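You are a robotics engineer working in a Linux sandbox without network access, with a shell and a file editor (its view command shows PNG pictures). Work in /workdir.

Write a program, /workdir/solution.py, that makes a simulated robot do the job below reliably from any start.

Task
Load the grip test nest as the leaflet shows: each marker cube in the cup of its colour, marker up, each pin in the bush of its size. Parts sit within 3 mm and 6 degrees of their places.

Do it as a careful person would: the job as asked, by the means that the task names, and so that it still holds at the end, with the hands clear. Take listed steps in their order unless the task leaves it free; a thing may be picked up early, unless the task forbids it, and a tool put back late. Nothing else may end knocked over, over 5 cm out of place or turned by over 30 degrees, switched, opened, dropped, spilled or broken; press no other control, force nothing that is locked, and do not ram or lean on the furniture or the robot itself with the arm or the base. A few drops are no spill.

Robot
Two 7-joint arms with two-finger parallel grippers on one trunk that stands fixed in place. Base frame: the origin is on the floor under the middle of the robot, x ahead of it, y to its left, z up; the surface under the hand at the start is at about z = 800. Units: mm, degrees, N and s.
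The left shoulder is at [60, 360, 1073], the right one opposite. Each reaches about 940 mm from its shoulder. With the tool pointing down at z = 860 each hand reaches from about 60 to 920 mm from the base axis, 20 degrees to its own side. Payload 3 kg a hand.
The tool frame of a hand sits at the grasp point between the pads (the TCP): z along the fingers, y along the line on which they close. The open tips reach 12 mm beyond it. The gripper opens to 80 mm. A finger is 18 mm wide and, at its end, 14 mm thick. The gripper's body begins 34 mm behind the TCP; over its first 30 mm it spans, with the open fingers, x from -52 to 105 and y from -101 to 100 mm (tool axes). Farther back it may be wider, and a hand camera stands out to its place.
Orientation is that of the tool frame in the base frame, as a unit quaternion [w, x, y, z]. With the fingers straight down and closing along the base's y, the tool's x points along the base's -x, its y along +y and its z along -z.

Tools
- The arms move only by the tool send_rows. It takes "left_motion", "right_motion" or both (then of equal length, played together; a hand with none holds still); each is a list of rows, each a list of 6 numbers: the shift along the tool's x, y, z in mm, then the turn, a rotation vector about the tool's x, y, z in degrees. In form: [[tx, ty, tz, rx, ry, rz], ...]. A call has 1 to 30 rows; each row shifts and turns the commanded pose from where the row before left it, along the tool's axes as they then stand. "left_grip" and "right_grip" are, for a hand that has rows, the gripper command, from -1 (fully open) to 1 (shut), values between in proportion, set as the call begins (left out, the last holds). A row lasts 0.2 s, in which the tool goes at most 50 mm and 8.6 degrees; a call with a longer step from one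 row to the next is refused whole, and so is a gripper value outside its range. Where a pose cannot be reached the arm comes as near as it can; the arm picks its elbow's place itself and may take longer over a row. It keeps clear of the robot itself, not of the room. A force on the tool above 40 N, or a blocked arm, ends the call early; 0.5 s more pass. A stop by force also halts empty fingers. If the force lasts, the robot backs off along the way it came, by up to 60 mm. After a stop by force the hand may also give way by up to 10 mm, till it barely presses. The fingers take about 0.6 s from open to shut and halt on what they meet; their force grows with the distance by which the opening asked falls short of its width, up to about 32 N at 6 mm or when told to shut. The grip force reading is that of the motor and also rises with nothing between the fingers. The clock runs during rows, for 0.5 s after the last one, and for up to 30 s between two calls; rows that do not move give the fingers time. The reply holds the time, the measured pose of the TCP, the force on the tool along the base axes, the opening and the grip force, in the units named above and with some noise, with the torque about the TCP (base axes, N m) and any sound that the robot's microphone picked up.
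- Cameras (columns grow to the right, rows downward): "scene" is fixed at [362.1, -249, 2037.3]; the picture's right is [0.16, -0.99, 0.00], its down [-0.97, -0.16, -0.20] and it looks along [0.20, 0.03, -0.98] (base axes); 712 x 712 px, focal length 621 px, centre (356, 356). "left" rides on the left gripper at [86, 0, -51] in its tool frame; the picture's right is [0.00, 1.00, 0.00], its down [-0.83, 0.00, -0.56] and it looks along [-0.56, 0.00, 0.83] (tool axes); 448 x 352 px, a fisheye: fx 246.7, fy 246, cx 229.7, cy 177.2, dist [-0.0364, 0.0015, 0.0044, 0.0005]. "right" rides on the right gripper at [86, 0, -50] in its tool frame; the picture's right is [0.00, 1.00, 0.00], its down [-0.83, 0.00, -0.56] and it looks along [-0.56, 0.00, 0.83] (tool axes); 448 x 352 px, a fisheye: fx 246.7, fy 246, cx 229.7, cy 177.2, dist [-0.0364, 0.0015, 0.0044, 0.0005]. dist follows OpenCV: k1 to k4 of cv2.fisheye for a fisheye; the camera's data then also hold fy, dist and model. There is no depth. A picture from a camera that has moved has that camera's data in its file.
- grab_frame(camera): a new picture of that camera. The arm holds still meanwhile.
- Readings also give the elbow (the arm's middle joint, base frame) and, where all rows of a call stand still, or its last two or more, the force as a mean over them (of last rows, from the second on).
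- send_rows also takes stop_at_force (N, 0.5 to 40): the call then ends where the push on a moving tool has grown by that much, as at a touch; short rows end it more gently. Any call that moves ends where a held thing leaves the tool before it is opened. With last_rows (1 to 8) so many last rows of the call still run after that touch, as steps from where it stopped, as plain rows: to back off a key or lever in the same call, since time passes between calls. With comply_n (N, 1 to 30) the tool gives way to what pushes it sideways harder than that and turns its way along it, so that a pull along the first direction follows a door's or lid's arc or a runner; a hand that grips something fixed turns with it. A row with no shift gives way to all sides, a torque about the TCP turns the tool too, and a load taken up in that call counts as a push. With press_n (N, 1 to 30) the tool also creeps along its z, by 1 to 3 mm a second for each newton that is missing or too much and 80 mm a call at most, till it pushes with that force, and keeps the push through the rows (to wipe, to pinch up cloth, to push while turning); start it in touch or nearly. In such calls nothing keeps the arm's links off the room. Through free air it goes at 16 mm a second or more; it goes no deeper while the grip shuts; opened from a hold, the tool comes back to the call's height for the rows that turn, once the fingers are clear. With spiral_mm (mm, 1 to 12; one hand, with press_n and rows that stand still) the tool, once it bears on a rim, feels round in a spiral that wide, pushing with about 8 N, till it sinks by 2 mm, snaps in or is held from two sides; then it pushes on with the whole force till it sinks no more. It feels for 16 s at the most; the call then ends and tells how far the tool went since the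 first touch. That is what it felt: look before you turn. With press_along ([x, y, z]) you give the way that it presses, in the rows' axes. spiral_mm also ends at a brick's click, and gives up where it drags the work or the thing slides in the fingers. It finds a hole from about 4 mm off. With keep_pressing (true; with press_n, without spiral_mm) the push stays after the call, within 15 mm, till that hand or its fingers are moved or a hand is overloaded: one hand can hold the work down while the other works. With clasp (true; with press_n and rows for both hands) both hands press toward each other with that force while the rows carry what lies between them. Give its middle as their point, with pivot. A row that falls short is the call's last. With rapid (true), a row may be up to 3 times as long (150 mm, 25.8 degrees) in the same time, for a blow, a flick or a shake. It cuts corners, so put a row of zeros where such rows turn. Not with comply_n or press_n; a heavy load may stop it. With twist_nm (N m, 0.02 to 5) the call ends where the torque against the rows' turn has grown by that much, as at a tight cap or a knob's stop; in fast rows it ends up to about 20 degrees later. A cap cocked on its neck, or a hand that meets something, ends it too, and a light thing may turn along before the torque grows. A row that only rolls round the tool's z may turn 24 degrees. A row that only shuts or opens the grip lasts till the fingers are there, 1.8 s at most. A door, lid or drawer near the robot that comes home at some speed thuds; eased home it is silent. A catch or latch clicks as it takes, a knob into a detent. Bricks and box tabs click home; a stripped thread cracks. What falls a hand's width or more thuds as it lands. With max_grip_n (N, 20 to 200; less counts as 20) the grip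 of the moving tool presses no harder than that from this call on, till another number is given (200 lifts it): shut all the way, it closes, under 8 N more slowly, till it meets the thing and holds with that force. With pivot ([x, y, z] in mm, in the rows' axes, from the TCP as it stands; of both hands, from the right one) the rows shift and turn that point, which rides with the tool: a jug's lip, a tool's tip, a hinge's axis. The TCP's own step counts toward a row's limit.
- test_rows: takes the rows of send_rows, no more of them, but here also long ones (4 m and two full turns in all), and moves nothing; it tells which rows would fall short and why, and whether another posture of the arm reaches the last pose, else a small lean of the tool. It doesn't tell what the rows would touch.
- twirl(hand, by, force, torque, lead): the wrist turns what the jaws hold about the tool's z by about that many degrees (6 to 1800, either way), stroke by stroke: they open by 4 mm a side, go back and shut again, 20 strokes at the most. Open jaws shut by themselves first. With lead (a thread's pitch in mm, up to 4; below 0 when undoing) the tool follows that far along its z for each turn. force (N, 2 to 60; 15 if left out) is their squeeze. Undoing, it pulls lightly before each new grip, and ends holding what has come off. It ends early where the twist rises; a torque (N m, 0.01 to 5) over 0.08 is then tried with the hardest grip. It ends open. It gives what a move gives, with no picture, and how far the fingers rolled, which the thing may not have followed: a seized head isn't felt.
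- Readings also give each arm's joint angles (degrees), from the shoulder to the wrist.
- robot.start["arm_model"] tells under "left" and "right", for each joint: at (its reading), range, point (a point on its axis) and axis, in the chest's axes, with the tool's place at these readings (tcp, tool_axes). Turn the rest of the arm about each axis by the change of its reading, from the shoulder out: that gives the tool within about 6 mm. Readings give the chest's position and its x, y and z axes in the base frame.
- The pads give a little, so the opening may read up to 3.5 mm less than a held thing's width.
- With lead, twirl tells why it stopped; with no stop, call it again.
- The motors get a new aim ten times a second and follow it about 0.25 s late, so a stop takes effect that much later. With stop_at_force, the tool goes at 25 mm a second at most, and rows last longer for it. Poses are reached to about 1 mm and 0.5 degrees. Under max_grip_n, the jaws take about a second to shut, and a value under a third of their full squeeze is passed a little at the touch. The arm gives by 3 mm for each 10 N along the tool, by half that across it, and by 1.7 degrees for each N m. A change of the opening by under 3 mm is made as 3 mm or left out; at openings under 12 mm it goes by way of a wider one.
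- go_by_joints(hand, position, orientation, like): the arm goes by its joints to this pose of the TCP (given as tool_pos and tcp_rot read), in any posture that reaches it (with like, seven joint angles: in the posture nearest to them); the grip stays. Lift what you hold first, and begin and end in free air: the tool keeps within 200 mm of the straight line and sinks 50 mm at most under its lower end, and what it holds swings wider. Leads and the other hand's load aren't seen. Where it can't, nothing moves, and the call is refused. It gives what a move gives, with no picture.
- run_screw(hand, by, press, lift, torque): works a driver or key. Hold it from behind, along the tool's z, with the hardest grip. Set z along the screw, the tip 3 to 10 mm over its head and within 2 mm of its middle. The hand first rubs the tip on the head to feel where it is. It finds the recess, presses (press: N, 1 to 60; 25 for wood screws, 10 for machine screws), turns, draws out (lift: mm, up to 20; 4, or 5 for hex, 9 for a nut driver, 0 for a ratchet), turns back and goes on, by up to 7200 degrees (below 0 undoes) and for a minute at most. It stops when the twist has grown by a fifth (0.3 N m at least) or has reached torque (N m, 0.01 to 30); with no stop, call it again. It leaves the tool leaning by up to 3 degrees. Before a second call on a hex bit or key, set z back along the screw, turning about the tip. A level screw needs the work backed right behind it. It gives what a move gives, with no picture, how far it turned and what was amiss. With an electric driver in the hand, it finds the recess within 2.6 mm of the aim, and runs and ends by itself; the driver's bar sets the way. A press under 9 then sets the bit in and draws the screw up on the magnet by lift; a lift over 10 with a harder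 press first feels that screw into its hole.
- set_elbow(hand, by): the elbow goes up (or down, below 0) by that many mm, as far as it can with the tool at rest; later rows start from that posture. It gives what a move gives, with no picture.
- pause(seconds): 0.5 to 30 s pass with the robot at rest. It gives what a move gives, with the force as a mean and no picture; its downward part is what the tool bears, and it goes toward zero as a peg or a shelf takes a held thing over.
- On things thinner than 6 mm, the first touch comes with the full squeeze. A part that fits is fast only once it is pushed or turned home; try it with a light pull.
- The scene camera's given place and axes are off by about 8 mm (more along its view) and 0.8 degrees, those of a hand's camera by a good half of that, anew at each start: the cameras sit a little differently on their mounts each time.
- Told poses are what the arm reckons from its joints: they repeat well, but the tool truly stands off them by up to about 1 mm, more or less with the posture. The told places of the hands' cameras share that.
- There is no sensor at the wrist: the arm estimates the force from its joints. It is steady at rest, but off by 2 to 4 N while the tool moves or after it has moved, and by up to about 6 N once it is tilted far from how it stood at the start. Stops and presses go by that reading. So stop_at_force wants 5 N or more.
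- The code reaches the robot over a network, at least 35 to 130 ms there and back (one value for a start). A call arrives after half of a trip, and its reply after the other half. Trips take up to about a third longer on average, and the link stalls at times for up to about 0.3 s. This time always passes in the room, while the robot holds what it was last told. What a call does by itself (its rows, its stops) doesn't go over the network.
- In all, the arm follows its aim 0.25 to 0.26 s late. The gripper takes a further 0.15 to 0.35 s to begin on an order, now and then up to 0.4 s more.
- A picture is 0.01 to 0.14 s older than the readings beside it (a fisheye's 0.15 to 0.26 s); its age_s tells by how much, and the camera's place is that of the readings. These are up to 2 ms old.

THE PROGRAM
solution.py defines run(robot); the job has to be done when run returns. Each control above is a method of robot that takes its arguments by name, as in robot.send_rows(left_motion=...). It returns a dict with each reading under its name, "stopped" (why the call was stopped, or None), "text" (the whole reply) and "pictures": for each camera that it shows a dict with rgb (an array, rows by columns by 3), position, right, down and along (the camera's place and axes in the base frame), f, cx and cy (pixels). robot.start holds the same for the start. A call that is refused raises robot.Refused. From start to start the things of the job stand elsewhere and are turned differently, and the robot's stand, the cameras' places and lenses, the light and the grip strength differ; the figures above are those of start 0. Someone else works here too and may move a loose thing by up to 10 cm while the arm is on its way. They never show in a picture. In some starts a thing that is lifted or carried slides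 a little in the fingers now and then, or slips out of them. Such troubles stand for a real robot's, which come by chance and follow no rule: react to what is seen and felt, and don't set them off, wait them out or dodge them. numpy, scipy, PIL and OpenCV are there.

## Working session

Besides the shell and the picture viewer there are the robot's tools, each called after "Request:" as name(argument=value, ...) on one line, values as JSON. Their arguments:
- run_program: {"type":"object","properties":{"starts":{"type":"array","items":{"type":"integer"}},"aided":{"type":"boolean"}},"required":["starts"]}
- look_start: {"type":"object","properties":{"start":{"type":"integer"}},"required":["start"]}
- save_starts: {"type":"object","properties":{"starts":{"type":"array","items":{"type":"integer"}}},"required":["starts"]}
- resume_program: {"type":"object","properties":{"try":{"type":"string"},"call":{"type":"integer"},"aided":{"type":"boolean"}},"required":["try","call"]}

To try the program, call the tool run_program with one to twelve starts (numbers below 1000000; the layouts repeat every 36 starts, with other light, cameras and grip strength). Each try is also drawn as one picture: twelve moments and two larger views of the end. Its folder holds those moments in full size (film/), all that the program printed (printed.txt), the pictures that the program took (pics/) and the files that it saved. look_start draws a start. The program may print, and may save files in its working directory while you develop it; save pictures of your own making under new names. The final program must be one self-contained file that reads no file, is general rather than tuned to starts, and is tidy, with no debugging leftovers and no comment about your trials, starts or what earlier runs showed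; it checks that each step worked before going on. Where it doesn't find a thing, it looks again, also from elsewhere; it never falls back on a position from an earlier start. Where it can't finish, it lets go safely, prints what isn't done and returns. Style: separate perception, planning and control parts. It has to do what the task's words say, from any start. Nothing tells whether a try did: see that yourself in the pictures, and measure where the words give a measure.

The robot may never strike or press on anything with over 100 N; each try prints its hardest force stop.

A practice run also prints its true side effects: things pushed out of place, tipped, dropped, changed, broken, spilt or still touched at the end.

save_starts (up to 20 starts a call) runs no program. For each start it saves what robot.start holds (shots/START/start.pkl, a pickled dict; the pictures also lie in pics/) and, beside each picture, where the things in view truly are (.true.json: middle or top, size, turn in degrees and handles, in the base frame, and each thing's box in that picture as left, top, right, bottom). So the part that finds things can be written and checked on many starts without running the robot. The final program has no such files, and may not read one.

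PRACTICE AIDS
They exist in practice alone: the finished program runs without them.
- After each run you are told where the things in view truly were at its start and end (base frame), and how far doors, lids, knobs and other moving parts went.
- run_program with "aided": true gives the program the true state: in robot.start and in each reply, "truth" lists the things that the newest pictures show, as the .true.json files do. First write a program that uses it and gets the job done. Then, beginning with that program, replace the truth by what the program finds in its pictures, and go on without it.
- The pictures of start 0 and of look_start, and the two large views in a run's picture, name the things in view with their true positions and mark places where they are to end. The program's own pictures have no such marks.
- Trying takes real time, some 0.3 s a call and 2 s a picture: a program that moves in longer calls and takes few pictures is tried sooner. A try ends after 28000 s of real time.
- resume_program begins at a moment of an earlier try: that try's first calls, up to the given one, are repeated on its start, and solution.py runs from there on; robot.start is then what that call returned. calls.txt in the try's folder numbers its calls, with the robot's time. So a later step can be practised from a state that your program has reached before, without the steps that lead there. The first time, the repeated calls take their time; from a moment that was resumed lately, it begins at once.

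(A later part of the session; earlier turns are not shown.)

```bash
cd /workdir; ls; cat build.sh; wc -l src/*.py; cd dev; timeout 100 python summary.py 017 v | cut -c1-220 | tail -150
```

```text
build.sh
core.py
dev
pics
runs
shots
solution.py
src
src_v1
src_v2
src_v3
start0
truth.py
v
#!/bin/bash
cd /workdir; cat src/[a-z]_*.py > core.py
if [ "$1" = dev ]; then cat core.py dev/hooks.py $2 > solution.py; fi
if [ "$1" = final ]; then cp core.py solution.py; fi
   196 src/a_geometry.py
   387 src/b_shapes.py
   223 src/c_view.py
   199 src/d_detect.py
   369 src/e_world.py
   399 src/f_plan.py
   466 src/g_control.py
  2239 total
s/017_start2 maxF 9 press 2 spirals 0 nest [] | scene d {'nest': [0.0, 1.0, 0.0], 'rack': [-0.0, -0.0, -0.0], 'pin b': [-0.0, -1.0, -0.0]}
    SETBACK it slipped out of the fingers
     DISCOVER blue [ 805.22 -744.63 818. ] 3 True [ 804.04 -745.19 818.75] y-92.2 t0.2 m0.92 None 0.7s
    SETBACK it slipped out of the fingers
     DISCOVER green [468.04 -54.14 818. ] 3 False None 8.7s
     DISCOVER green [498.76 -99.67 818. ] 3 True [589.53 17.67 826.58] y-67.8 t0.1 m0.92 rack 0.4s
    SETBACK the way is out of the left arm's reach
    INJECT drop copper nest [ 679.9 -227.2 945.7]
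    SETBACK it slipped out of the fingers
     DISCOVER copper [ 690.33 -206.05 818. ] 3 True [ 677.58 -228.09 837.37] y-25.0 t0.2 m0.86 None 11.1s
    SETBACK the way is out of the left arm's reach
    INJECT drop brass rackside [717.9 52.4 901.5]
    SETBACK it slipped out of the fingers
     DISCOVER brass [692.42 223.14 818. ] 3 True [706.67 223.59 807.77] y101.0 t90.0 m0.87 None 1.2s
/017_start21 maxF 5 press 0 spirals 0 nest ['#210 [-3.  -0.1 -0.3]'] | scene d {'nest': [-3.0, 0.0, 0.0], 'rack': [-0.0, 0.0, 0.0], 'pin b': [0.0, -1.0, 0.0]}
    SETBACK it slipped out of the fingers
     DISCOVER yellow [795.05 53.82 818. ] 3 True [582.63 -86.85 818.12] y-72.0 t0.1 m0.92 None 0.7s
    INJECT drop green rackside [664.7 -18.8 894.9]
    SETBACK it slipped out of the fingers
     DISCOVER green [670.2 -21.52 818. ] 3 True [667.23 -18.52 818.78] y-87.6 t0.2 m0.97 None 1.0s
    SETBACK it slipped out of the fingers
     DISCOVER copper [ 830.91 -308.87 818. ] 3 False None 11.2s
     DISCOVER copper [ 811.59 -363.02 818. ] 3 False None 12.8s
     DISCOVER copper [ 747.67 -445.91 818. ] 3 False None 12.3s
     DISCOVER copper [ 714.05 -168.52 818. ] 3 True [ 717.02 -160.16 810. ] y122.8 t90.1 m0.93 None 1.8s
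    SETBACK it slipped out of the fingers
     DISCOVER copper [ 565.06 -116.75 818. ] 3 True [ 562.57 -122.51 829.54] y-0.0 t0.1 m0.90 None 3.1s
    INJECT drop copper nest [ 678.2 -316.2 944.5]
    SETBACK it slipped out of the fingers
     DISCOVER copper [ 812.72 -363.53 818. ] 3 False None 12.1s
     DISCOVER copper [ 747.64 -445.67 818. ] 3 False None 11.6s
     DISCOVER copper [ 830.77 -306.12 818. ] 3 False None 8.3s
     DISCOVER copper [ 684.85 -377.71 818. ] 3 False None 11.9s
     DISCOVER copper [ 682.03 -249.77 818. ] 3 False None 11.7s
     DISCOVER copper [ 678.1 -316.5 818. ] 3 False None 11.5s
     DISCOVER copper [ 759.57 -297.6 818. ] 3 False None 9.8s
     DISCOVER copper [ 800.48 -249.2 818. ] 3 False None 11.0s
     DISCOVER copper [ 749.49 -455.33 818. ] 3 False None 11.5s
     DISCOVER copper [ 752.27 -446.17 818. ] 3 False None 8.2s
     DISCOVER copper [ 752.8 -445.82 818. ] 3 False None 12.0s
     DISCOVER copper [ 752.25 -447.51 818. ] 3 False None 11.5s
     DISCOVER copper [ 751.63 -447.91 818. ] 3 False None 11.9s
     DISCOVER copper [ 644.89 -172.22 818. ] 3 False None 14.3s
     DISCOVER copper [ 812.74 -363.5 818. ] 3 False None 10.5s
     DISCOVER copper [ 830.7 -306.14 818. ] 3 False None 12.1s
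     DISCOVER copper [ 868.47 -251.25 818. ] 3 True [ 746.57 -559.26 791.34] y-43.5 t102.8 m0.88 None 9.9s
    PLAN copper none 1.0s
     DISCOVER copper [ 746.57 -559.26 818. ] 3 False None 11.1s
     DISCOVER copper [ 798.17 -797.16 818. ] 3 False None 11.2s
     DISCOVER copper [ 684.85 -377.62 818. ] 3 False None 13.8s
     DISCOVER copper [777.11 220.14 818. ] 3 False None 14.4s
     DISCOVER copper [734.24 -69.56 818. ] 3 True [ 761.18 -534.99 806.14] y-176.7 t70.4 m0.86 None 12.2s
     DISCOVER copper [ 761.18 -534.99 818. ] 3 False None 9.1s
     DISCOVER copper [ 812.65 -363.49 818. ] 3 False None 13.7s
     DISCOVER copper [ 315.92 -408.43 818. ] 3 False None 10.6s
     DISCOVER copper [ 359.03 -555.75 818. ] 3 False None 10.3s
     DISCOVER copper [ 810.02 -119.93 818. ] 3 True [ 754.94 -520.84 807.02] y154.9 t72.2 m0.85 None 3.0s
     DISCOVER copper [ 754.94 -520.84 818. ] 3 False None 11.3s
     DISCOVER copper [787.75 -1.07 818. ] 3 False None 9.6s
     DISCOVER copper [ 759.45 -297.6 818. ] 3 False None 11.6s
     DISCOVER copper [ 831.55 -308.46 818. ] 3 False None 10.8s
     DISCOVER copper [810.46 -68.46 818. ] 3 False None 9.1s
     DISCOVER copper [ 358.82 -387.21 818. ] 3 True [ 737.7 -457.97 833.5 ] y161.5 t0.0 m0.69 None 8.7s
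     DISCOVER copper [ 799.27 -250.33 818. ] 3 False None 10.8s
     DISCOVER copper [ 681.49 -250.6 818. ] 3 False None 6.5s
     DISCOVER copper [729.86 -0.88 818. ] 3 False None 10.5s
     DISCOVER copper [ 621.62 -439.2 818. ] 3 False None 10.9s
     DISCOVER copper [ 306.09 -254.3 818. ] 3 False None 10.4s
     DISCOVER copper [ 869.27 -250.94 818. ] 3 True [ 746.61 -543.86 797.74] y137.8 t76.8 m0.84 None 10.8s
    SETBACK it does not stay in one place
     DISCOVER copper [ 340.67 -410.54 818. ] 3 True [ 738.42 -457.9 832.45] y176.8 t5.6 m0.79 None 10.1s
     DISCOVER copper [ 287.72 -359.75 818. ] 3 False None 6.0s
     DISCOVER copper [795.65 61.35 818. ] 3 False None 9.4s
     DISCOVER copper [ 644.97 -172.2 818. ] 3 False None 11.7s
     DISCOVER copper [738.61 43.91 818. ] 3 False None 9.3s
     DISCOVER copper [722.44 62.58 818. ] 3 False None 7.3s
     DISCOVER copper [ 818.58 -236.42 818. ] 3 True [ 745.81 -515.95 801.43] y149.4 t63.5 m0.80 None 9.5s
     DISCOVER copper [ 745.81 -515.95 818. ] 3 False None 7.2s
     DISCOVER copper [ 798.13 -797.14 818. ] 3 False None 8.7s
     DISCOVER copper [693.62 18.43 818. ] 3 False None 8.7s
     DISCOVER copper [762.79 184.06 818. ] 3 False None 9.9s
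     DISCOVER copper [ 684.86 -377.65 818. ] 3 False None 11.5s
     DISCOVER copper [777.07 220.03 818. ] 3 False None 8.2s
     DISCOVER copper [732.35 -68.5 818. ] 3 False None 11.0s
     DISCOVER copper [ 812.71 -363.47 818. ] 3 False None 11.4s
     DISCOVER copper [ 750.39 -454.75 818. ] 3 False None 11.2s
     DISCOVER copper [ 753.55 -446.62 818. ] 3 False None 9.2s
     DISCOVER copper [ 752.59 -445.97 818. ] 3 False None 9.6s
     DISCOVER copper [ 753.21 -447.69 818. ] 3 False None 11.7s
     DISCOVER copper [ 751.43 -446.55 818. ] 3 False None 9.9s
     DISCOVER copper [ 745.81 -515.95 818. ] 3 False None 10.8s
     DISCOVER copper [ 337.22 -571.59 818. ] 3 False None 9.2s
     DISCOVER copper [788.19 -1.58 818. ] 3 False None 9.9s
     DISCOVER copper [ 759.54 -297.74 818. ] 3 False None 11.7s
     DISCOVER copper [810.11 -69.21 818. ] 3 False None 9.4s
     DISCOVER copper [ 830.7 -306.09 818. ] 3 False None 11.8s
     DISCOVER copper [ 359.18 -553.98 818. ] 3 False None 9.0s
     DISCOVER copper [ 799.35 -250.41 818. ] 3 False None 11.3s
     DISCOVER copper [ 749.45 -455.64 818. ] 3 False None 11.7s
     DISCOVER copper [ 753.07 -446.09 818. ] 3 False None 11.6s
     DISCOVER copper [ 752.61 -446.18 818. ] 3 False None 11.9s
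     DISCOVER copper [ 753.66 -447.76 818. ] 3 False None 11.4s
    Traceback (most recent call last):
s/017_start7 maxF 5 press 0 spirals 0 nest [] | scene d {'nest': [0.0, 1.0, 0.0], 'rack': [-0.0, -0.0, 0.0], 'pin b': [-1.0, -1.0, -0.0]}
       held copper [-18.3 0.06 6.87] d [-4.51 0.06 -0.01 -0.05 -0. -0.01] m0.70 n35 0.8s
    INJECT drop copper console [825.3 191.7 892.2]
    SETBACK it slipped out of the fingers
     DISCOVER copper [753.74 221.51 818. ] 3 True [759.89 222.99 810.48] y99.6 t90.1 m0.94 None 8.8s
    SETBACK the way is out of the left arm's reach
    INJECT drop steel rack [628.3 56.1 908.4]
    SETBACK it slipped out of the fingers
     DISCOVER steel [636.76 13.75 818. ] 3 True [633.14 12.25 828.52] y-105.7 t90.0 m0.79 None 1.3s
    INJECT drop brass rack [712.2 -49.8 909. ]
    SETBACK it slipped out of the fingers
     DISCOVER brass [708.99 -22.23 818. ] 3 True [709.87 -21.77 826.09] y170.7 t68.7 m0.91 None 1.3s
```

```bash
cd /workdir; cat src/g_control.py
```

```text
# ======================================================================================
# Control
# ======================================================================================

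STILL = [[0.0] * 6]
ROWS_PER_CALL = 30
TOUCH_FORCE, PUSH_FORCE = 7.0, 10.0
ATTEMPTS = 24  # picks, carries and setbacks in one round
ROUNDS = 4  # for each part
SWEEP = [(x, y, SEARCH_Z) for y in (-800.0, -500.0, -200.0, 100.0, 400.0) for x in (450.0, 780.0)]


class Setback(Exception):
    """A step did not work, but the job can go on from a fresh look."""

    blame = 7.0  # the cost, in planning, of trying the same pose again


class Slip(Setback):
    """The part has left the fingers, which says little against the way it was held."""

    blame = 2.0


class Blocked(Setback):
    """The hand has met something where the way should have been free."""


class DeadEnd(Exception):
    """More tries of the same kind would not help with a part."""


class Stuck(DeadEnd):
    """No hand can take the part where it lies."""


class Arm:
    """One arm with its gripper and camera, and the part that it holds."""

    def __init__(self, robot, hand):
        self.robot, self.hand, self.mount = robot, hand, Mount()
        self.part = self.grip = None
        self.caution = 0.0  # added to the room that its paths leave
        self.misses = 0  # how often the part has failed to go down in its present grip
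        self.note(robot.start)
        camera = View(robot.start["pictures"][hand], self.mount).told
        self.tool_from_camera = inverse(camera) @ self.tool

    def note(self, reply):
        w, x, y, z = reply[f"{self.hand}_tcp_rot"]
        self.tool = pose(reply[f"{self.hand}_tool_pos"], Rotation.from_quat((x, y, z, w)).as_matrix())
        self.opening = reply[f"{self.hand}_width"]
        self.joints = np.array(reply[f"{self.hand}_joint angles"])

    def call(self, control, **arguments):
        try:
            return getattr(self.robot, control)(**arguments)
        except self.robot.Refused as refusal:
            raise Setback(f"the robot refused {control}: {refusal}") from refusal

    def look(self):
        picture = self.call("grab_frame", camera=self.hand)["pictures"][self.hand]
        return View(picture, self.mount, self.tool_from_camera, self.opening)

    # Moving

    def send(self, rows, opening=None, **options):
        """Plays the rows and returns why they were stopped, if they were."""
        if opening is not None:
            options[f"{self.hand}_grip"] = 1.0 - opening / 40.0
        for first in range(0, len(rows), ROWS_PER_CALL):
            options[f"{self.hand}_motion"] = rows[first:first + ROWS_PER_CALL]
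            reply = self.call("send_rows", **options)
            self.note(reply)
            if self.part and self.opening < self.part.width(self.grip) - 4.5:
                self.part.whereabouts = pos(self.tool)
                self.part = self.grip = None
                raise Slip("it slipped out of the fingers")
            if reply["stopped"]:
                return reply["stopped"]
        return None

    def follow(self, poses, step=20.0, opening=None, **options):
        """Goes through the poses in free air."""
        rows = rows_along(np.array([self.tool, *poses]), step) + STILL
        stopped = self.send(rows, opening, **options)
        if stopped or not within(apart(self.tool, poses[-1]), (8.0, 4.0)):
            self.send(STILL * 3)
            self.caution += 25.0
            raise Blocked(stopped or f"the {self.hand} arm fell short of its aim")

    def sink_to(self, goal):
        """Goes slowly down to the goal, ready to stop at a touch."""
        self.follow([goal], 5.0, stop_at_force=TOUCH_FORCE)

    def reaches(self, path):
        rows = rows_along(np.array([self.tool, *path]), 120.0, 25.0)[:ROWS_PER_CALL]
        return "fall short" not in self.call("test_rows", **{f"{self.hand}_motion": rows})["text"]

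    def travel(self, goal, world, opening=None):
        """Goes over everything on the bench to the goal, or to as low above it as is safe."""
        body, obstacles = gripper(max(self.opening, opening or 0.0)), world.obstacles()
        if self.part:
            body += self.part.solid.placed(self.grip)
            obstacles += obstacles.placed(pose(SLIDE * Z))
        obstacles += keep_out(world, self.part)
        margin = min(self.caution, 100.0) + (16.0 if self.part else 24.0)
        for other_way, bend in itertools.product((False, True), (0.0, 0.5, 1.0)):
            path = plan_path(self.hand, self.tool, self.joints[-1], goal, body, obstacles, margin,
                             bend, other_way)
            if self.reaches(path):
                return self.follow(path, 30.0 if self.part else 45.0, opening)
        raise Setback(f"the way is out of the {self.hand} arm's reach")

    def park(self, world):
        """Goes out of the way, and brings back an elbow that has wandered."""
        home = PARKED[self.hand]
        if apart(self.tool, home)[0] > 20.0:
            self.travel(home, world)
        if np.abs(self.joints - PARKED_JOINTS).max() > 6.0:
            x, y, z, w = Rotation.from_matrix(rot(home)).as_quat().tolist()
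            self.note(self.call("go_by_joints", hand=self.hand, position=pos(home).tolist(),
                                orientation=[w, x, y, z], like=PARKED_JOINTS))

    def rise(self, height):
        self.follow([drawn_back(self.tool, height)], 18.0)

    def feel_along(self, shift, step):
        """Goes slowly by the shift, or till it touches something."""
        poses = np.array([self.tool, shifted(self.tool, shift)])
        self.send(rows_along(poses, step), stop_at_force=TOUCH_FORCE)

    def press_down(self):
        self.send(STILL * 15, press_n=PUSH_FORCE, press_along=(-rot(self.tool)[2]).tolist())

    def height_over(self, goal):
        return pos(self.tool)[2] - pos(goal)[2]

    # Handling a part

    def take(self, part, place, grasp):
        """Lowers the open fingers round the part at that place, grips it and lifts it."""
        self.follow([drawn_back(grasp, 55.0)])
        self.feel_along(pos(grasp) - pos(self.tool), 3.5)
        if self.height_over(grasp) > 3.0:
            self.rise(65.0 - self.height_over(grasp))
            raise Setback("the fingers met something on the way down")
        grip = clamped(part, inverse(self.tool) @ place)
        opened = self.opening
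        self.send(STILL * 6, opening=0.0)
        if not -4.0 < self.opening - part.width(grip) < 2.0:
            self.send(STILL * 4, opening=opened)
            self.rise(65.0)
            raise Setback("the fingers did not close on it squarely")
        self.part, self.grip, self.misses = part, grip, 0
        self.rise(36.0)

    def line_up(self, goal):
        """Sinks in short steps till the foot of the held part is right over its place."""
        foot = pos(self.grip) - self.part.drop(goal @ self.grip) * rot(goal)[2]
        for _ in range(3):
            error = (transform(goal, foot) - transform(self.tool, foot)) * (1, 1, 0)
            if np.linalg.norm(error) > 0.4:
                self.follow([shifted(self.tool, 0.6 * error - 1.7 * Z)])

    def set_down(self, goal, depth):
        """Lowers the held part by feel; depth is that of its seat, or 0 on the bench."""
        slack = depth / 2 if depth else 14.0
        self.feel_along(-(self.height_over(goal) + 9.0) * Z, 2.2)
        if depth and self.height_over(goal) > slack:  # it may be on the chamfer
            self.press_down()
        if not -6.5 < self.height_over(goal) < slack:
            self.misses += 1
            self.rise(depth + 25.0 - self.height_over(goal))
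            raise Setback("it did not come to rest at the height of its place")

    def let_go(self):
        opening = open_for(self.part, self.grip)
        self.part = self.grip = None
        self.send(STILL * 4, opening=opening)
        self.rise(65.0)


class Job:
    """Surveys the bench, loads the parts one by one and checks the result."""

    def __init__(self, robot):
        self.world, self.scene_mount = World(), Mount()
        self.arms = {hand: Arm(robot, hand) for hand in HANDS}
        self.first_overview = self.overview_before_part = None
        self.failures, self.searched = [], []

    def holding_arm(self):
        return next((arm for arm in self.arms.values() if arm.part), None)

    def make_way_for(self, hand):
        """Parks the arms, all but the one named."""
        for arm in self.arms.values():
            if arm.hand != hand:
                arm.park(self.world)

    @contextlib.contextmanager
    def trying(self, arm, tool):
        """Holds a setback against the tool pose at which it came about."""
        try:
            yield
        except Setback as setback:
            self.failures.append(Failure(arm.hand, tool, setback.blame))
            raise

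    @staticmethod
    def persist(step, tries=4):
        """Repeats a step that meets with a setback."""
        for _ in range(tries - 1):
            try:
                return step()
            except Setback as setback:
                print(f"Trying again: {setback}")
        return step()

    # Looking

    def scene_view(self):
        """A picture of the whole bench with the arms out of the way."""
        self.make_way_for(None)
        reply = self.arms["right"].call("grab_frame", camera="scene")
        return View(reply["pictures"]["scene"], self.scene_mount)

    def overview(self):
        view = self.scene_view()
        self.world.glance(view)
        return view

    def look_round(self, target, headings=(-60, 0, 60), distance=230.0, hand=None):
        """Views of a point from several sides, by the given hand or else the nearer one."""
        hand = hand or min(HANDS, key=lambda side: np.linalg.norm(target - SHOULDERS[side]))
        self.make_way_for(hand)
        views = []
        for heading in headings:
            vantage = plan_view(self.world, hand, target, heading, distance)
            if vantage is not None:
                with contextlib.suppress(Setback):
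                    self.arms[hand].travel(vantage, self.world, opening=80.0)
                    views.append(self.arms[hand].look())
        return views

    def sweep(self):
        """Views of the whole bench from the hands, one after the other."""
        for point in np.array(SWEEP):
            yield from self.look_round(point, (0,), 330.0)

    def survey(self):
        """Finds the fixtures, and how the three cameras sit."""
        world = self.world
        self.overview()
        for thing in world.fixtures:
            if thing.pose is None and not any(world.see(thing, [v], UPRIGHT) for v in self.sweep()):
                raise Setback(f"the {thing.name} was not found")
        racked, measured = world.contents(world.rack), []
        for hand, things, beside in (("right", [world.nest], world.bench),
                                     ("left", racked or [world.rack], world.block)):
            middle = np.mean([pos(thing.pose) for thing in things], axis=0)
            views = self.look_round(middle, (-50, 0, 50), 260.0, hand)
            if len(views) < 2 or not world.calibrate_hand(things, views):
                raise Setback(f"the {hand} camera's views do not agree")
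            measured += things
            if world.see(beside, views, ON_LEVEL, CLEAR_FIT):
                measured.append(beside)
        self.first_overview = self.overview_before_part = self.scene_view()
        world.calibrate_scene(self.first_overview, measured)
        for part in world.contents(None):
            world.see(part, [self.first_overview], ON_LEVEL)

    def search_at(self, part, spot):
        self.searched.append(spot)
        views = self.look_round(spot)
        return bool(views) and self.world.discover(part, views, spot)

    def find(self, part):
        """Follows up what the overview suggests, then goes over the whole bench."""
        earlier = [self.overview_before_part, self.first_overview]
        leads = self.world.leads(part, self.overview(), earlier, PARKED_ARMS, self.searched)
        if any(self.search_at(part, spot) for spot in leads[:8]):
            return
        for view in self.sweep():
            if any(self.search_at(part, spot) for spot in self.world.coloured_spots(part, view)[:2]):
                return
        raise DeadEnd("it was not found")

    def inspect(self):
        world = self.world
        self.overview()
        views = self.look_round(pos(world.nest.pose) + 40.0 * Z, (-40, 40), hand="right")
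        if not views:
            raise Setback("the nest could not be looked at")
        for part in world.contents(world.nest):
            world.confirm(part, views)

    # Loading

    def choose_transfer(self, part, to_seat):
        """The next carry; the part is searched for where it is lost or seems out of reach."""
        for _ in range(2):
            if part.pose is not None:
                plan = plan_transfer(self.world, part, self.failures, to_seat)
                if plan:
                    return plan
                self.world.forget(part)
            self.find(part)
        plan = plan_transfer(self.world, part, self.failures, to_seat)
        if plan is None:
            raise Stuck("no hand can take it where it lies")
        return plan

    def fetch(self, part, to_seat):
        """Picks the part up, after a look from just above it."""
        world = self.world
        for _ in range(4):
            plan = self.choose_transfer(part, to_seat)
            if to_seat and part.holder is world.nest:
                return
            self.make_way_for(plan.hand)
            arm, expected = self.arms[plan.hand], part.pose
            with self.trying(arm, expected @ inverse(plan.grip)):
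                arm.travel(drawn_back(expected @ inverse(plan.grip), 70.0), world, plan.opening)
                if not world.see(part, [arm.look()]):
                    self.overview()
                    if within(part.misfit(part.pose, expected), (6.0, 6.0)):
                        world.forget(part)
                    continue
                place = world.at_rest(part)
                grasp = place @ inverse(plan.grip)
                clear = gripper(plan.opening).gap(grasp, world.obstacles(part)) > 0
                if clear and within(part.misfit(place, expected), (6.0, 6.0)):
                    world.forget(part)
                    return arm.take(part, place, grasp)
        raise Setback("it does not stay in one place")

    def aim(self, arm, plan, nest_at_planning):
        """Looks at the held part and the nest; returns the tool pose that puts the part in place."""
        view, nest = arm.look(), self.world.nest
        arm.grip = see_held(arm.part, arm.grip, view, self.world.solids().grown(2.0))
        target = plan.target
        if plan.seated:
            view.hand += arm.part.solid.grown(1.0).placed(view.tool @ arm.grip)
            if not self.world.see(nest, [view], ON_LEVEL if arm.part.round else TRACK):
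                arm.caution += 50.0
                raise Setback("the nest is not in sight")
            target = nest.pose @ inverse(nest_at_planning) @ target
        return target @ inverse(arm.grip)

    def approach(self, arm, plan, depth):
        """Brings the part close over its place; returns the goal, or None if that has changed."""
        nest, planned = self.world.nest.pose, plan.target @ inverse(arm.grip)
        arm.travel(shifted(planned, (depth + 20.0) * Z), self.world)
        rough = self.aim(arm, plan, nest)
        if not within(apart(rough, planned), (10.0, 6.0)):
            return None
        arm.sink_to(shifted(rough, (depth + HOVER) * Z))
        if not plan.seated:
            return rough
        goal = self.aim(arm, plan, nest)
        if not within(apart(goal, rough), (4.0, 2.0)):
            return None
        arm.line_up(goal)
        return goal

    def deliver(self, arm, to_seat):
        """Puts the held part into its seat or on the bench; False if that needs a new plan."""
        world, part = self.world, arm.part
        plan = plan_place(world, part, arm.hand, arm.grip[None], np.zeros(1), pos(arm.tool),
                          self.failures, to_seat and arm.misses < 2)
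        if plan is None:
            raise Setback("there is no place for it")
        depth = world.nest.depth(part) if plan.seated else 0.0
        with self.trying(arm, plan.target @ inverse(arm.grip)):
            goal = self.approach(arm, plan, depth)
            if goal is None:
                return False
            arm.set_down(goal, depth)
        world.put(part, goal @ arm.grip)
        world.set_holder(part, world.nest if plan.seated else None)
        arm.let_go()
        if plan.seated:
            world.confirm(part, [arm.look()])
        return True

    def move(self, part, to_seat=True):
        """Brings the part into its seat or else onto a bare spot, going on after setbacks."""
        self.failures = []
        for arm in self.arms.values():
            arm.caution = 0.0
        overview = self.persist(self.overview)
        if part.pose is not None:
            self.overview_before_part = overview
        for _ in range(ATTEMPTS):
            try:
                if self.holding_arm():
                    self.searched = []
                    if self.deliver(self.holding_arm(), to_seat) and not to_seat:
                        return
                elif to_seat and part.holder is self.world.nest:
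                    return
                else:
                    self.fetch(part, to_seat)
            except Setback as setback:
                print(f"{part.name}: {setback}")
                if isinstance(setback, Blocked):
                    with contextlib.suppress(Setback):
                        self.overview()
        self.empty_hands()
        raise DeadEnd("there were too many setbacks")

    def load(self, part):
        """Seats the part; one that lies between loaded parts is first dug out from among them."""
        try:
            self.move(part)
        except Stuck:
            blockers = in_the_way(self.world, part)
            if not blockers:
                raise
            print(f"{part.name}: making room by taking out", ", ".join(b.name for b in blockers))
            for other in [*blockers, part]:
                self.move(other, to_seat=False)

    def load_all(self):
        """Keeps loading the first part in the leaflet's order that is not in the nest."""
        rounds = Counter()
        while pending := [part for part in self.world.to_do() if rounds[part] < ROUNDS]:
            part = pending[0]
            rounds[part] += 1
            try:
                self.load(part)
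            except DeadEnd as dead_end:
                print(f"{part.name}: {dead_end}")
            if not self.world.to_do():
                self.persist(self.inspect)

    def empty_hands(self):
        """Sets down a part that is still held: on a bare spot, or else straight below."""
        for _ in range(4):
            if self.holding_arm():
                with contextlib.suppress(Setback):
                    self.deliver(self.holding_arm(), to_seat=False)
        arm = self.holding_arm()
        if arm:
            with contextlib.suppress(Setback):
                arm.feel_along((TABLE_Z - pos(arm.tool)[2]) * Z, 3.5)
                arm.let_go()

    def run(self):
        try:
            self.persist(self.survey)
            self.load_all()
        except Setback as setback:
            print(f"Stopping: {setback}")
        self.empty_hands()
        for arm in self.arms.values():
            with contextlib.suppress(Setback):
                arm.park(self.world)
        names = ", ".join(part.name for part in self.world.to_do())
        print(f"Not done. Not in the nest: {names}." if names else "All parts are in the nest.")


def run(robot):
    Job(robot).run()
```

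```bash
cd /workdir; cat src/f_plan.py
```

```text
# ======================================================================================
# Planning
# ======================================================================================

HANDS = ("right", "left")
SHOULDERS = {"right": np.array([60.0, -360.0, 1073.0]), "left": np.array([60.0, 360.0, 1073.0])}
PARKED = {"right": pose((320.0, -620.0, 1120.0), tool_rotation(-30.0)),
          "left": pose((320.0, 620.0, 1120.0), tool_rotation(30.0))}
PARKED_JOINTS = [-18.0, -37.0, -23.0, 144.0, -14.0, 72.0, -2.0]
PARKED_ARMS = Boxes.join((gripper(80.0).grown(35.0) + FOREARM_AT_REST).placed(PARKED[h]) for h in HANDS)
MIRROR = np.diag([1.0, -1.0, 1.0, 1.0])  # the left arm is the mirror image of the right
UPPER_ARM, FOREARM, HAND = np.array([[82.5, 0, 316.0], [-82.5, 0, 384.0], [-88.0, 0, 207.0]])
STRAIGHT_ELBOW = 26.76
WRIST_RANGES = np.array([[-164.0, 164.0], [-33.0, 179.0], [-209.0, 119.0]])
FINGER_GAP, NARROW_GAP = 6.0, 2.5  # between a part and each open finger
CRAMPED_PITCHES = (0, -10, 10, -20, 20, -30, 30, 45)
EASY_REACH = 550.0  # level distance from the shoulder
LOOSE_HEIGHT, FURNITURE_HEIGHT = 80.0, 270.0  # of the tallest things on the bench
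HOVER = 9.0  # of a held part over the rim of its seat, or over the bench, for the last look
SLIDE = 25.0  # how far a part can sink between the pads and still be held
BLIND_COST, REGRASP_COST, FLIP_COST, CRAMPED_COST = 5.0, 10.0, 15.0, 25.0


def posture(hand, tools):
    """For each tool pose, the easiest posture with the elbow up.

    Returns the degrees of room to its nearest limit (below 0 out of reach) and its last joint.
    """
    tools = MIRROR @ tools @ MIRROR if hand == "left" else tools
    q7 = np.arange(WRIST_RANGES[2, 0] + 4, WRIST_RANGES[2, 1], 5.0)
    flange = rot(tools)[:, None] @ turn(Z, -q7)
    reach = pos(tools)[:, None] - flange @ HAND - SHOULDERS["right"]
    a, b = np.linalg.norm(UPPER_ARM), np.linalg.norm(FOREARM)
    bend = np.degrees(np.arccos(np.clip((np.sum(reach ** 2, -1) - a * a - b * b) / (2 * a * b), -1, 1)))
    q4 = STRAIGHT_ELBOW + bend
    from_elbow = turn(Y, -q4) @ UPPER_ARM + FOREARM
    from_flange = np.einsum("nkij,nki->nkj", flange, reach)
    cosine = from_elbow[..., 2] / np.hypot(from_flange[..., 0], from_flange[..., 2])
    spread = np.multiply.outer((1, -1), np.arccos(np.clip(cosine, -1, 1)))
    q6 = wrap(np.degrees(spread - np.arctan2(from_flange[..., 0], from_flange[..., 2])))
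    turned = (turn(Y, q6) @ from_flange[..., None])[..., 0]
    q5 = wrap(bearing(from_elbow) - bearing(turned))
    elbow = flange @ turn(Y, -q6) @ turn(Z, -q5) @ turn(Y, -q4) @ UPPER_ARM
    swivel = angle_between(unit(np.cross(reach, elbow)), unit(np.cross(reach, Z)))
    limits = [bend - 10.0, 174.0 - q4, 65.0 - swivel, np.where(np.abs(cosine) < 1, 180.0, -1.0)]
    for angle, (low, high) in zip((q5, q6, q7), WRIST_RANGES):
        limits += [angle - low, high - angle]
    room = functools.reduce(np.minimum, limits)
    ease = np.concatenate(np.minimum(room, 20.0) - 0.05 * swivel, axis=1)
    best = ease.argmax(1)
    return np.concatenate(room, axis=1)[np.arange(len(best)), best], np.tile(q7, 2)[best]


def strain(hand, tools, body, obstacles, gap=5.0):
    """A cost for how near each tool pose is to the arm's limits and to things; inf if too near."""
    cost = np.full(len(tools), np.inf)
    near = np.linalg.norm(pos(tools) - HAND[2] * rot(tools)[..., 2] - SHOULDERS[hand], axis=1) < 810
    if near.any():
        room, last_joint = posture(hand, tools[near])
        cost[near] = np.where(room > 3, (np.maximum(20 - room, 0) / 6) ** 2 + np.abs(last_joint) / 150, np.inf)
    usable = np.isfinite(cost)
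    if usable.any():
        clear = body.clearance(tools[usable], obstacles, 2 * gap) / gap
        cost[usable] += np.where(clear > 0.15, 8 * np.maximum(1 - clear, 0) + (2 - clear) / 2, np.inf)
    return cost


# A hand's tool pose at which a step has failed, and the cost of trying one like it again.
Failure = namedtuple("Failure", "hand tool blame")


def distrust(failures, hand, tools):
    cost = np.zeros(len(tools))
    for failure in failures:
        trace = np.einsum("nij,ij->n", rot(tools), rot(failure.tool))
        alike = trace > 1 + 2 * np.cos(np.radians(18.0))
        near = np.linalg.norm(pos(tools) - pos(failure.tool), axis=1) < 30.0
        cost += failure.blame * (failure.hand == hand) * alike * near
    return cost


def cheapest(costs, extra):
    """The index and the total of the cheapest option; extra(indices) adds the costly part."""
    order = np.argsort(costs)[:np.isfinite(costs).sum()]
    best, total = None, np.inf
    for start in range(0, len(order), 200):
        batch = order[start:start + 200]
        if costs[batch[0]] >= total:
            break
        totals = costs[batch] + extra(batch)
        if totals.min() < total:
            best, total = batch[totals.argmin()], totals.min()
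    return best, total


def lean(tools):
    return angle_between(rot(tools)[..., 2], -Z)


def drawn_back(tools, distance):
    """Tool poses moved by that much, as nearly up as the open fingers slide off a part."""
    closing = rot(tools)[..., 1]
    return shifted(tools, distance * unit(Z - closing[..., 2:] * closing))


def open_for(part, grip):
    return part.width(grip) + 2 * FINGER_GAP


# A family of grasps: closing directions, points for the TCP with their costs, pitches, and the
# gap between the part and each open finger.
Holds = namedtuple("Holds", "closings points pitches gap")


def sideways(directions):
    """Those of the directions along which the fingers can close: the ones that are not steep."""
    return np.array([direction for direction in directions if abs(direction[2]) < 0.81])


def spread_points(centre, way, shifts, lifts, lift_cost):
    return [(centre + shift * way + lift * Z, abs(shift) / 30 + lift_cost * lift)
            for shift, lift in itertools.product(shifts, lifts)]


def usual_holds(part):
    centre, axes = pos(part.pose), rot(part.pose).T
    if isinstance(part, Cube):
        points = [(centre + lift * Z, cost) for lift, cost in ((11, 0.0), (14, 3.0), (5, 0.5))]
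        pitches = (0, -10, 10, -20, 20, -28, -33, 30, 40, 45, 50, 55, 60)
        return [Holds(np.r_[sideways(axes), -sideways(axes)], points, pitches, FINGER_GAP)]
    axis = axes[2] * np.copysign(1.0, axes[2, 2])
    side = unit(np.cross(axis, Z)) if axis[2] < 0.99 else axes[0]
    if axis[2] > 0.8:
        points = [(centre + 14.0 * axis, 0.0), (centre + 20.0 * axis, 2.0)]
        closings = turn(axis, np.arange(0, 360, 15)) @ side
        return [Holds(closings, points, (0, -12, -22, -32, 15, 30), FINGER_GAP)]
    points = spread_points(centre, axis, (0, -14, 14), (0, 4, 6, 8, 10), 0.2)
    return [Holds([side, -side], points, (0, -12, -22, -26, -30, 15, 30), FINGER_GAP)]


def cramped_holds(part):
    """Shallow, slanted and narrow grasps, for a part that lies close to other things."""
    centre, axes, pitches = pos(part.pose), rot(part.pose).T, CRAMPED_PITCHES
    if isinstance(part, Cube):
        families = []
        for closing in sideways(axes):
            level = unit(np.cross(closing, Z))
            points = spread_points(centre, level, (0, -8, 8, -16, 16), (11, 17, 22), 0.1)
            closings = turn(level, [0, -9, 9, 180, 171, 189]) @ closing
            families.append(Holds(closings, points, pitches, NARROW_GAP))
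        return families
    axis = axes[2] * np.copysign(1.0, axes[2, 2])
    side = unit(np.cross(axis, Z)) if axis[2] < 0.99 else axes[0]
    if axis[2] > 0.8:
        points = [(centre + along * axis, along / 10) for along in (14, 24, 32)]
        return [Holds(turn(axis, np.arange(0, 360, 10)) @ side, points, pitches, NARROW_GAP)]
    rolls = np.add.outer([0, 180], [0, -7, 7, -15, 15, -25, 25]).ravel()
    along = spread_points(centre, axis, (0, -14, 14, -28, 28), (0, 4, 7, 10), 0.2)
    across = spread_points(centre, side, np.array([0, -0.5, 0.5, -1, 1]) * (part.radius + 3),
                           (0, 4, 7, 10, part.radius + 5), 0.2)
    return [Holds(turn(axis, rolls) @ side, along, pitches, NARROW_GAP),
            *(Holds([axis, -axis], across, pitches, gap) for gap in (FINGER_GAP, NARROW_GAP))]


def skewed_holds(part):
    """Grasps at a slant to a lying pin, which the closing fingers turn square to them."""
    centre, axis = pos(part.pose), rot(part.pose)[:, 2]
    if isinstance(part, Cube) or abs(axis[2]) > 0.3:
        return []
    points = spread_points(centre, axis, (0, -9, 9, -18, 18), (4, 7, 10), 0.2)
    families = []
    for skew in (12.0, 24.0, 36.0, 48.0):
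        closings = turn(Z, [skew, -skew, 180 + skew, 180 - skew]) @ unit(np.cross(axis, Z))
        span = (part.radius + 9.5 * np.sin(np.radians(skew))) / np.cos(np.radians(skew))
        slanted = [(point, cost + skew / 6) for point, cost in points]
        families.append(Holds(closings, slanted, CRAMPED_PITCHES, span - part.radius + NARROW_GAP))
    return families


def grasps(holds):
    """The tool poses of a family of grasps, with a cost for each."""
    tools, costs = [], []
    for closing, pitch in itertools.product(holds.closings, holds.pitches):
        down = unit(closing[2] * closing - Z)
        axes = np.c_[np.cross(closing, down), closing, down] @ turn(Y, pitch)
        shorts = (0.0, 9.0) if pitch >= 40 and holds.gap == FINGER_GAP else (0.0,)
        for (point, cost), short in itertools.product(holds.points, shorts):
            tools.append(pose(point - short * unit(axes[:, 2] * (1, 1, 0)), axes))
            costs.append(cost + short / 6)
    tools = np.array(tools)
    return tools, costs + lean(tools) / 15


def seat_options(world, part, grips):
    """Poses of the part in its seat: the grip's index, the pose and a cost for each."""
    seats = world.nest.seat(part)[None]
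    if isinstance(part, Pin):
        ends = np.array([np.eye(3), turn(X, 180)])[:, None]
        seats = seats @ pose(rotation=turn(Z, np.arange(0, 360, 15)) @ ends).reshape(-1, 4, 4)
    index, which = np.divmod(np.arange(len(grips) * len(seats)), len(seats))
    tools = seats[which] @ inverse(grips)[index]
    costs = np.where(lean(tools) < (40 if isinstance(part, Pin) else 68), lean(tools) / 30, np.inf)
    depth, usable = world.nest.depth(part), np.isfinite(costs)
    mouth = pos(seats[0]) + (depth - part.HALF + 1.0) * Z
    eyes = pos(tools[usable] @ CAMERA) + (depth + HOVER) * Z
    loaded = Boxes.join(other.solid.placed(other.pose) for other in world.contents(world.nest))
    costs[usable] += BLIND_COST * loaded.hide(eyes, mouth)
    return index, seats[which], costs


def free_spots(world, part, hand, origin):
    """A few bare places on the bench within easy reach of both this hand and the right one."""
    grid = level_grid((600.0, -100.0), 500.0, 20.0, TABLE_Z + 5.0).reshape(-1, 3)
    bare = np.minimum(world.solids(part).distance(grid), world.inland(grid) - 20.0)
    cost = np.where(bare > 45.0, np.maximum(120.0 - bare, 0.0) / 25, np.inf)
    cost += np.maximum(230.0 - world.inland(grid), 0.0) / 30  # a part that falls may roll far
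    for side in {hand, "right"}:
        radius = np.linalg.norm((grid - SHOULDERS[side])[:, :2], axis=1)
        cost += np.maximum(np.abs(radius - EASY_REACH) - 130.0, 0.0) / 25
    for end in (origin, pos(world.nest.seat(part))):
        cost += np.linalg.norm(grid - end, axis=1) / 300
    spots = []
    while len(spots) < 3 and np.isfinite(cost.min()):
        spots.append((grid[cost.argmin()] - 5.0 * Z, cost.min()))
        cost[np.linalg.norm(grid - grid[cost.argmin()], axis=1) < 90.0] = np.inf
    return [(spot, value - spots[0][1]) for spot, value in spots]


def rest_cost(world, part, places):
    """How much work is left once the part rests on the bench at these poses."""
    axis = rot(places)[:, :, 2]
    flips = 1 - np.round(axis[:, 2] if isinstance(part, Cube) else np.abs(axis[:, 2]))
    # A quarter turn of the wrist brings up the side that faces the shoulder.
    facing = np.abs(wrap(bearing(axis) - bearing(SHOULDERS["right"] - pos(places))))
    if isinstance(part, Cube):
        askew = np.abs(wrap(yaw_of(places) - yaw_of(world.nest.seat(part))))
        awkward = np.select([flips == 0, flips == 1], [askew / 90, facing / 20])
    else:
        awkward = flips * np.minimum(facing, 180 - facing) / 20
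    return REGRASP_COST + FLIP_COST * flips + awkward


def rest_options(world, part, grips, spots):
    """Poses of the part on the bare bench: the grip's index, the pose and a cost for each."""
    indices, places, costs = [], [], []
    for index, grip in enumerate(grips):
        if isinstance(part, Cube):
            stances = [(axis, part.HALF) for axis in rot(grip).T]
        elif part.by_its_ends(grip):
            stances = [(Z, part.radius)]
        else:
            axis = rot(grip)[:, 2]
            stances = [(axis, part.HALF), (unit(np.cross(axis, Y)), part.radius)]
        for (axis, height), (spot, cost) in itertools.product(stances, spots):
            up = axis * -np.sign(axis[2])
            tilt = angle_between(up, -Z)
            if tilt < 69:
                tools = turn(Z, np.arange(0, 360, 20)) @ TOOL_DOWN @ turn_onto(up, -Z)
                places.append(pose(spot + height * Z, tools @ rot(grip)))
                indices += [index] * len(tools)
                costs += [cost + tilt / 30] * len(tools)
    places = np.reshape(places, (-1, 4, 4))
    return np.array(indices, int), places, costs + rest_cost(world, part, places)


# Where a held part goes next: which grip it takes, the part's pose, whether that is its seat.
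Placing = namedtuple("Placing", "index target seated cost")
# How a part is picked up: the hand, the part's pose in the tool's axes, the fingers' opening.
Transfer = namedtuple("Transfer", "hand grip opening cost")


def plan_place(world, part, hand, grips, costs, origin, failures, to_seat=True):
    """The best place for the part in any of these grips: its seat, or else a rest on the bench."""
    body, obstacles = gripper(open_for(part, grips[0])), world.obstacles(part)
    best = Placing(None, None, False, np.inf)
    for seated in (True, False) if to_seat else (False,):
        if seated:
            index, places, extra = seat_options(world, part, grips)
        elif best.cost > costs.min() + REGRASP_COST:
            spots = free_spots(world, part, hand, origin)
            index, places, extra = rest_options(world, part, grips, spots)
        else:
            break
        tools = places @ inverse(grips)[index]
        choice, total = cheapest(costs[index] + extra + distrust(failures, hand, tools),
                                 lambda batch: strain(hand, tools[batch], body, obstacles))
        if total < best.cost:
            best = Placing(index[choice], places[choice], seated, total)
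    return best if np.isfinite(best.cost) else None


def transfers(world, part, families, failures, to_seat):
    """For each family of grasps and each hand, the best next carry, where there is one."""
    obstacles = world.obstacles(part)
    for holds in families:
        tools, own_costs = grasps(holds)
        grips = inverse(tools) @ part.pose
        opening = part.width(grips[0]) + 2 * holds.gap
        body = gripper(opening)
        for hand in HANDS:
            costs = own_costs + strain(hand, tools, body, obstacles) + distrust(failures, hand, tools)
            usable = np.argsort(costs)[:min(np.isfinite(costs).sum(), 400)]
            for distance in (15.0, 40.0):
                usable = usable[body.clearance(drawn_back(tools[usable], distance), obstacles, 1.0) > 0]
            if len(usable):
                held = np.array([clamped(part, grip) for grip in grips[usable]])
                place = plan_place(world, part, hand, held, costs[usable], pos(part.pose),
                                   failures, to_seat)
                if place:
                    yield Transfer(hand, grips[usable[place.index]], opening, place.cost)


def plan_transfer(world, part, failures=(), to_seat=True):
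    """The best next carry for a part at rest; None if no hand can take it."""
    plans = []
    for rank, holds in enumerate((usual_holds, cramped_holds, skewed_holds)):
        if not any(plan.cost < rank * CRAMPED_COST + REGRASP_COST for plan in plans):
            plans += [plan._replace(cost=plan.cost + rank * CRAMPED_COST)
                      for plan in transfers(world, part, holds(part), failures, to_seat)]
    return min(plans, key=lambda plan: plan.cost, default=None)


def in_the_way(world, part):
    """The fewest of the parts loaded last that have to leave the nest for a hand to get at one."""
    trial = copy.deepcopy(world)
    stuck, loaded = trial.parts[world.parts.index(part)], world.contents(world.nest)[::-1]
    for count, other in enumerate(trial.contents(trial.nest)[::-1], 1):
        trial.forget(other)
        if plan_transfer(trial, stuck, to_seat=False):
            return loaded[:count]
    return []


def plan_view(world, hand, target, heading, distance):
    """A tool pose that shows the target, from about that many degrees off the arm's direction."""
    offset, pitch, farther = (grid.ravel() for grid in np.meshgrid(
        np.arange(-90, 91, 15), (0, -12, -24, 15), (0, 50, 100, 170, 250)))
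    axes = tool_rotation(bearing(target - SHOULDERS[hand]) + heading + offset, pitch)
    tools = pose(target - axes @ pos(CAMERA) - (distance + farther)[:, None] * (axes @ rot(CAMERA)[:, 2]), axes)
    body, obstacles = gripper(80.0), world.obstacles()
    choice, _ = cheapest(np.abs(offset) / 15 + np.abs(pitch) / 12 + farther / 50,
                         lambda batch: strain(hand, tools[batch], body, obstacles, gap=40.0))
    return None if choice is None else tools[choice]


def plan_path(hand, start, last_joint, goal, body, obstacles, margin, bend, other_way):
    """Poses from start to goal, or to above it, that clear the obstacles and suit the wrist.

    With bend from 0 to 1 the middle of the way is drawn toward easy reach.  With other_way the
    hand turns against the sense that the arm's model suggests.
    """
    first, last = tool_angles(rot(start)), tool_angles(rot(goal))
    swing = wrap(bearing(pos(goal) - SHOULDERS[hand]) - bearing(pos(start) - SHOULDERS[hand]))
    swing -= (1 if hand == "right" else -1) * (posture(hand, goal[None])[1][0] - last_joint)
    last[0] = first[0] + swing + wrap(last[0] - first[0] - swing)
    if other_way:
        last[0] -= np.copysign(360.0, last[0] - first[0])
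    count = int(max(apart(start, goal)[0] / 18.0, np.linalg.norm(last - first) / 4.0) + 40 * bend) + 2
    points = np.linspace(pos(start), pos(goal), count)
    outward = (points - SHOULDERS[hand]) * (1, 1, 0)
    pull = bend * np.sin(np.linspace(0.0, np.pi, count))[:, None]
    points += pull * (EASY_REACH * unit(outward) - outward)
    path = pose(points, tool_rotation(*np.linspace(first, last, count).T))
    close = np.ones(count, bool)
    while close.any():
        close[close] = body.clearance(path[close], obstacles, margin) < margin
        path[close, 2, 3] += 6.0
    heights = path[:, 2, 3]
    heights = np.minimum(np.maximum.accumulate(heights), np.maximum.accumulate(heights[::-1])[::-1])
    path[:, 2, 3] = (heights - 12.0 * np.abs(np.subtract.outer(range(count), range(count)))).max(1)
    return path


def keep_out(world, carried):
    """Room in which a thing may stand that is not known, or has been moved since the last look."""
    if world.bench.pose is None:
        return TABLE.placed(pose(FURNITURE_HEIGHT * Z))
    if not carried or any(part.pose is None for part in world.parts if part is not carried):
        return TABLE.placed(pose(LOOSE_HEIGHT * Z))
    x, y, _ = np.add(Nest.PLATE, 90.0)
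    height = LOOSE_HEIGHT if world.nest.filled else 54.0
    return Boxes.span((-x, x), (-y, y), (0, height), world.nest.pose)


def rows_along(poses, step, turn_step=7.5):
    """Rows for send_rows that follow the poses, speeding up and slowing down at the ends."""
    turns = Rotation.from_matrix(rot(poses))
    spans = np.maximum(np.linalg.norm(np.diff(pos(poses), axis=0), axis=1) / step,
                       np.degrees((turns[:-1].inv() * turns[1:]).magnitude()) / turn_step)
    marks = np.r_[0.0, np.cumsum(spans + 1e-6)]
    count = int(marks[-1] + 2.7)
    paces = np.minimum(np.minimum(np.arange(count), np.arange(count)[::-1]) / 3 + 0.45, 1.0)
    stops = np.minimum(np.r_[0.0, np.cumsum(paces)] / paces.sum() * marks[-1], marks[-1])
    track = pose(np.transpose([np.interp(stops, marks, axis) for axis in pos(poses).T]),
                 Slerp(marks, turns)(stops).as_matrix())
    steps = inverse(track[:-1]) @ track[1:]
    return np.c_[pos(steps), to_rotvec(rot(steps))].tolist()
```

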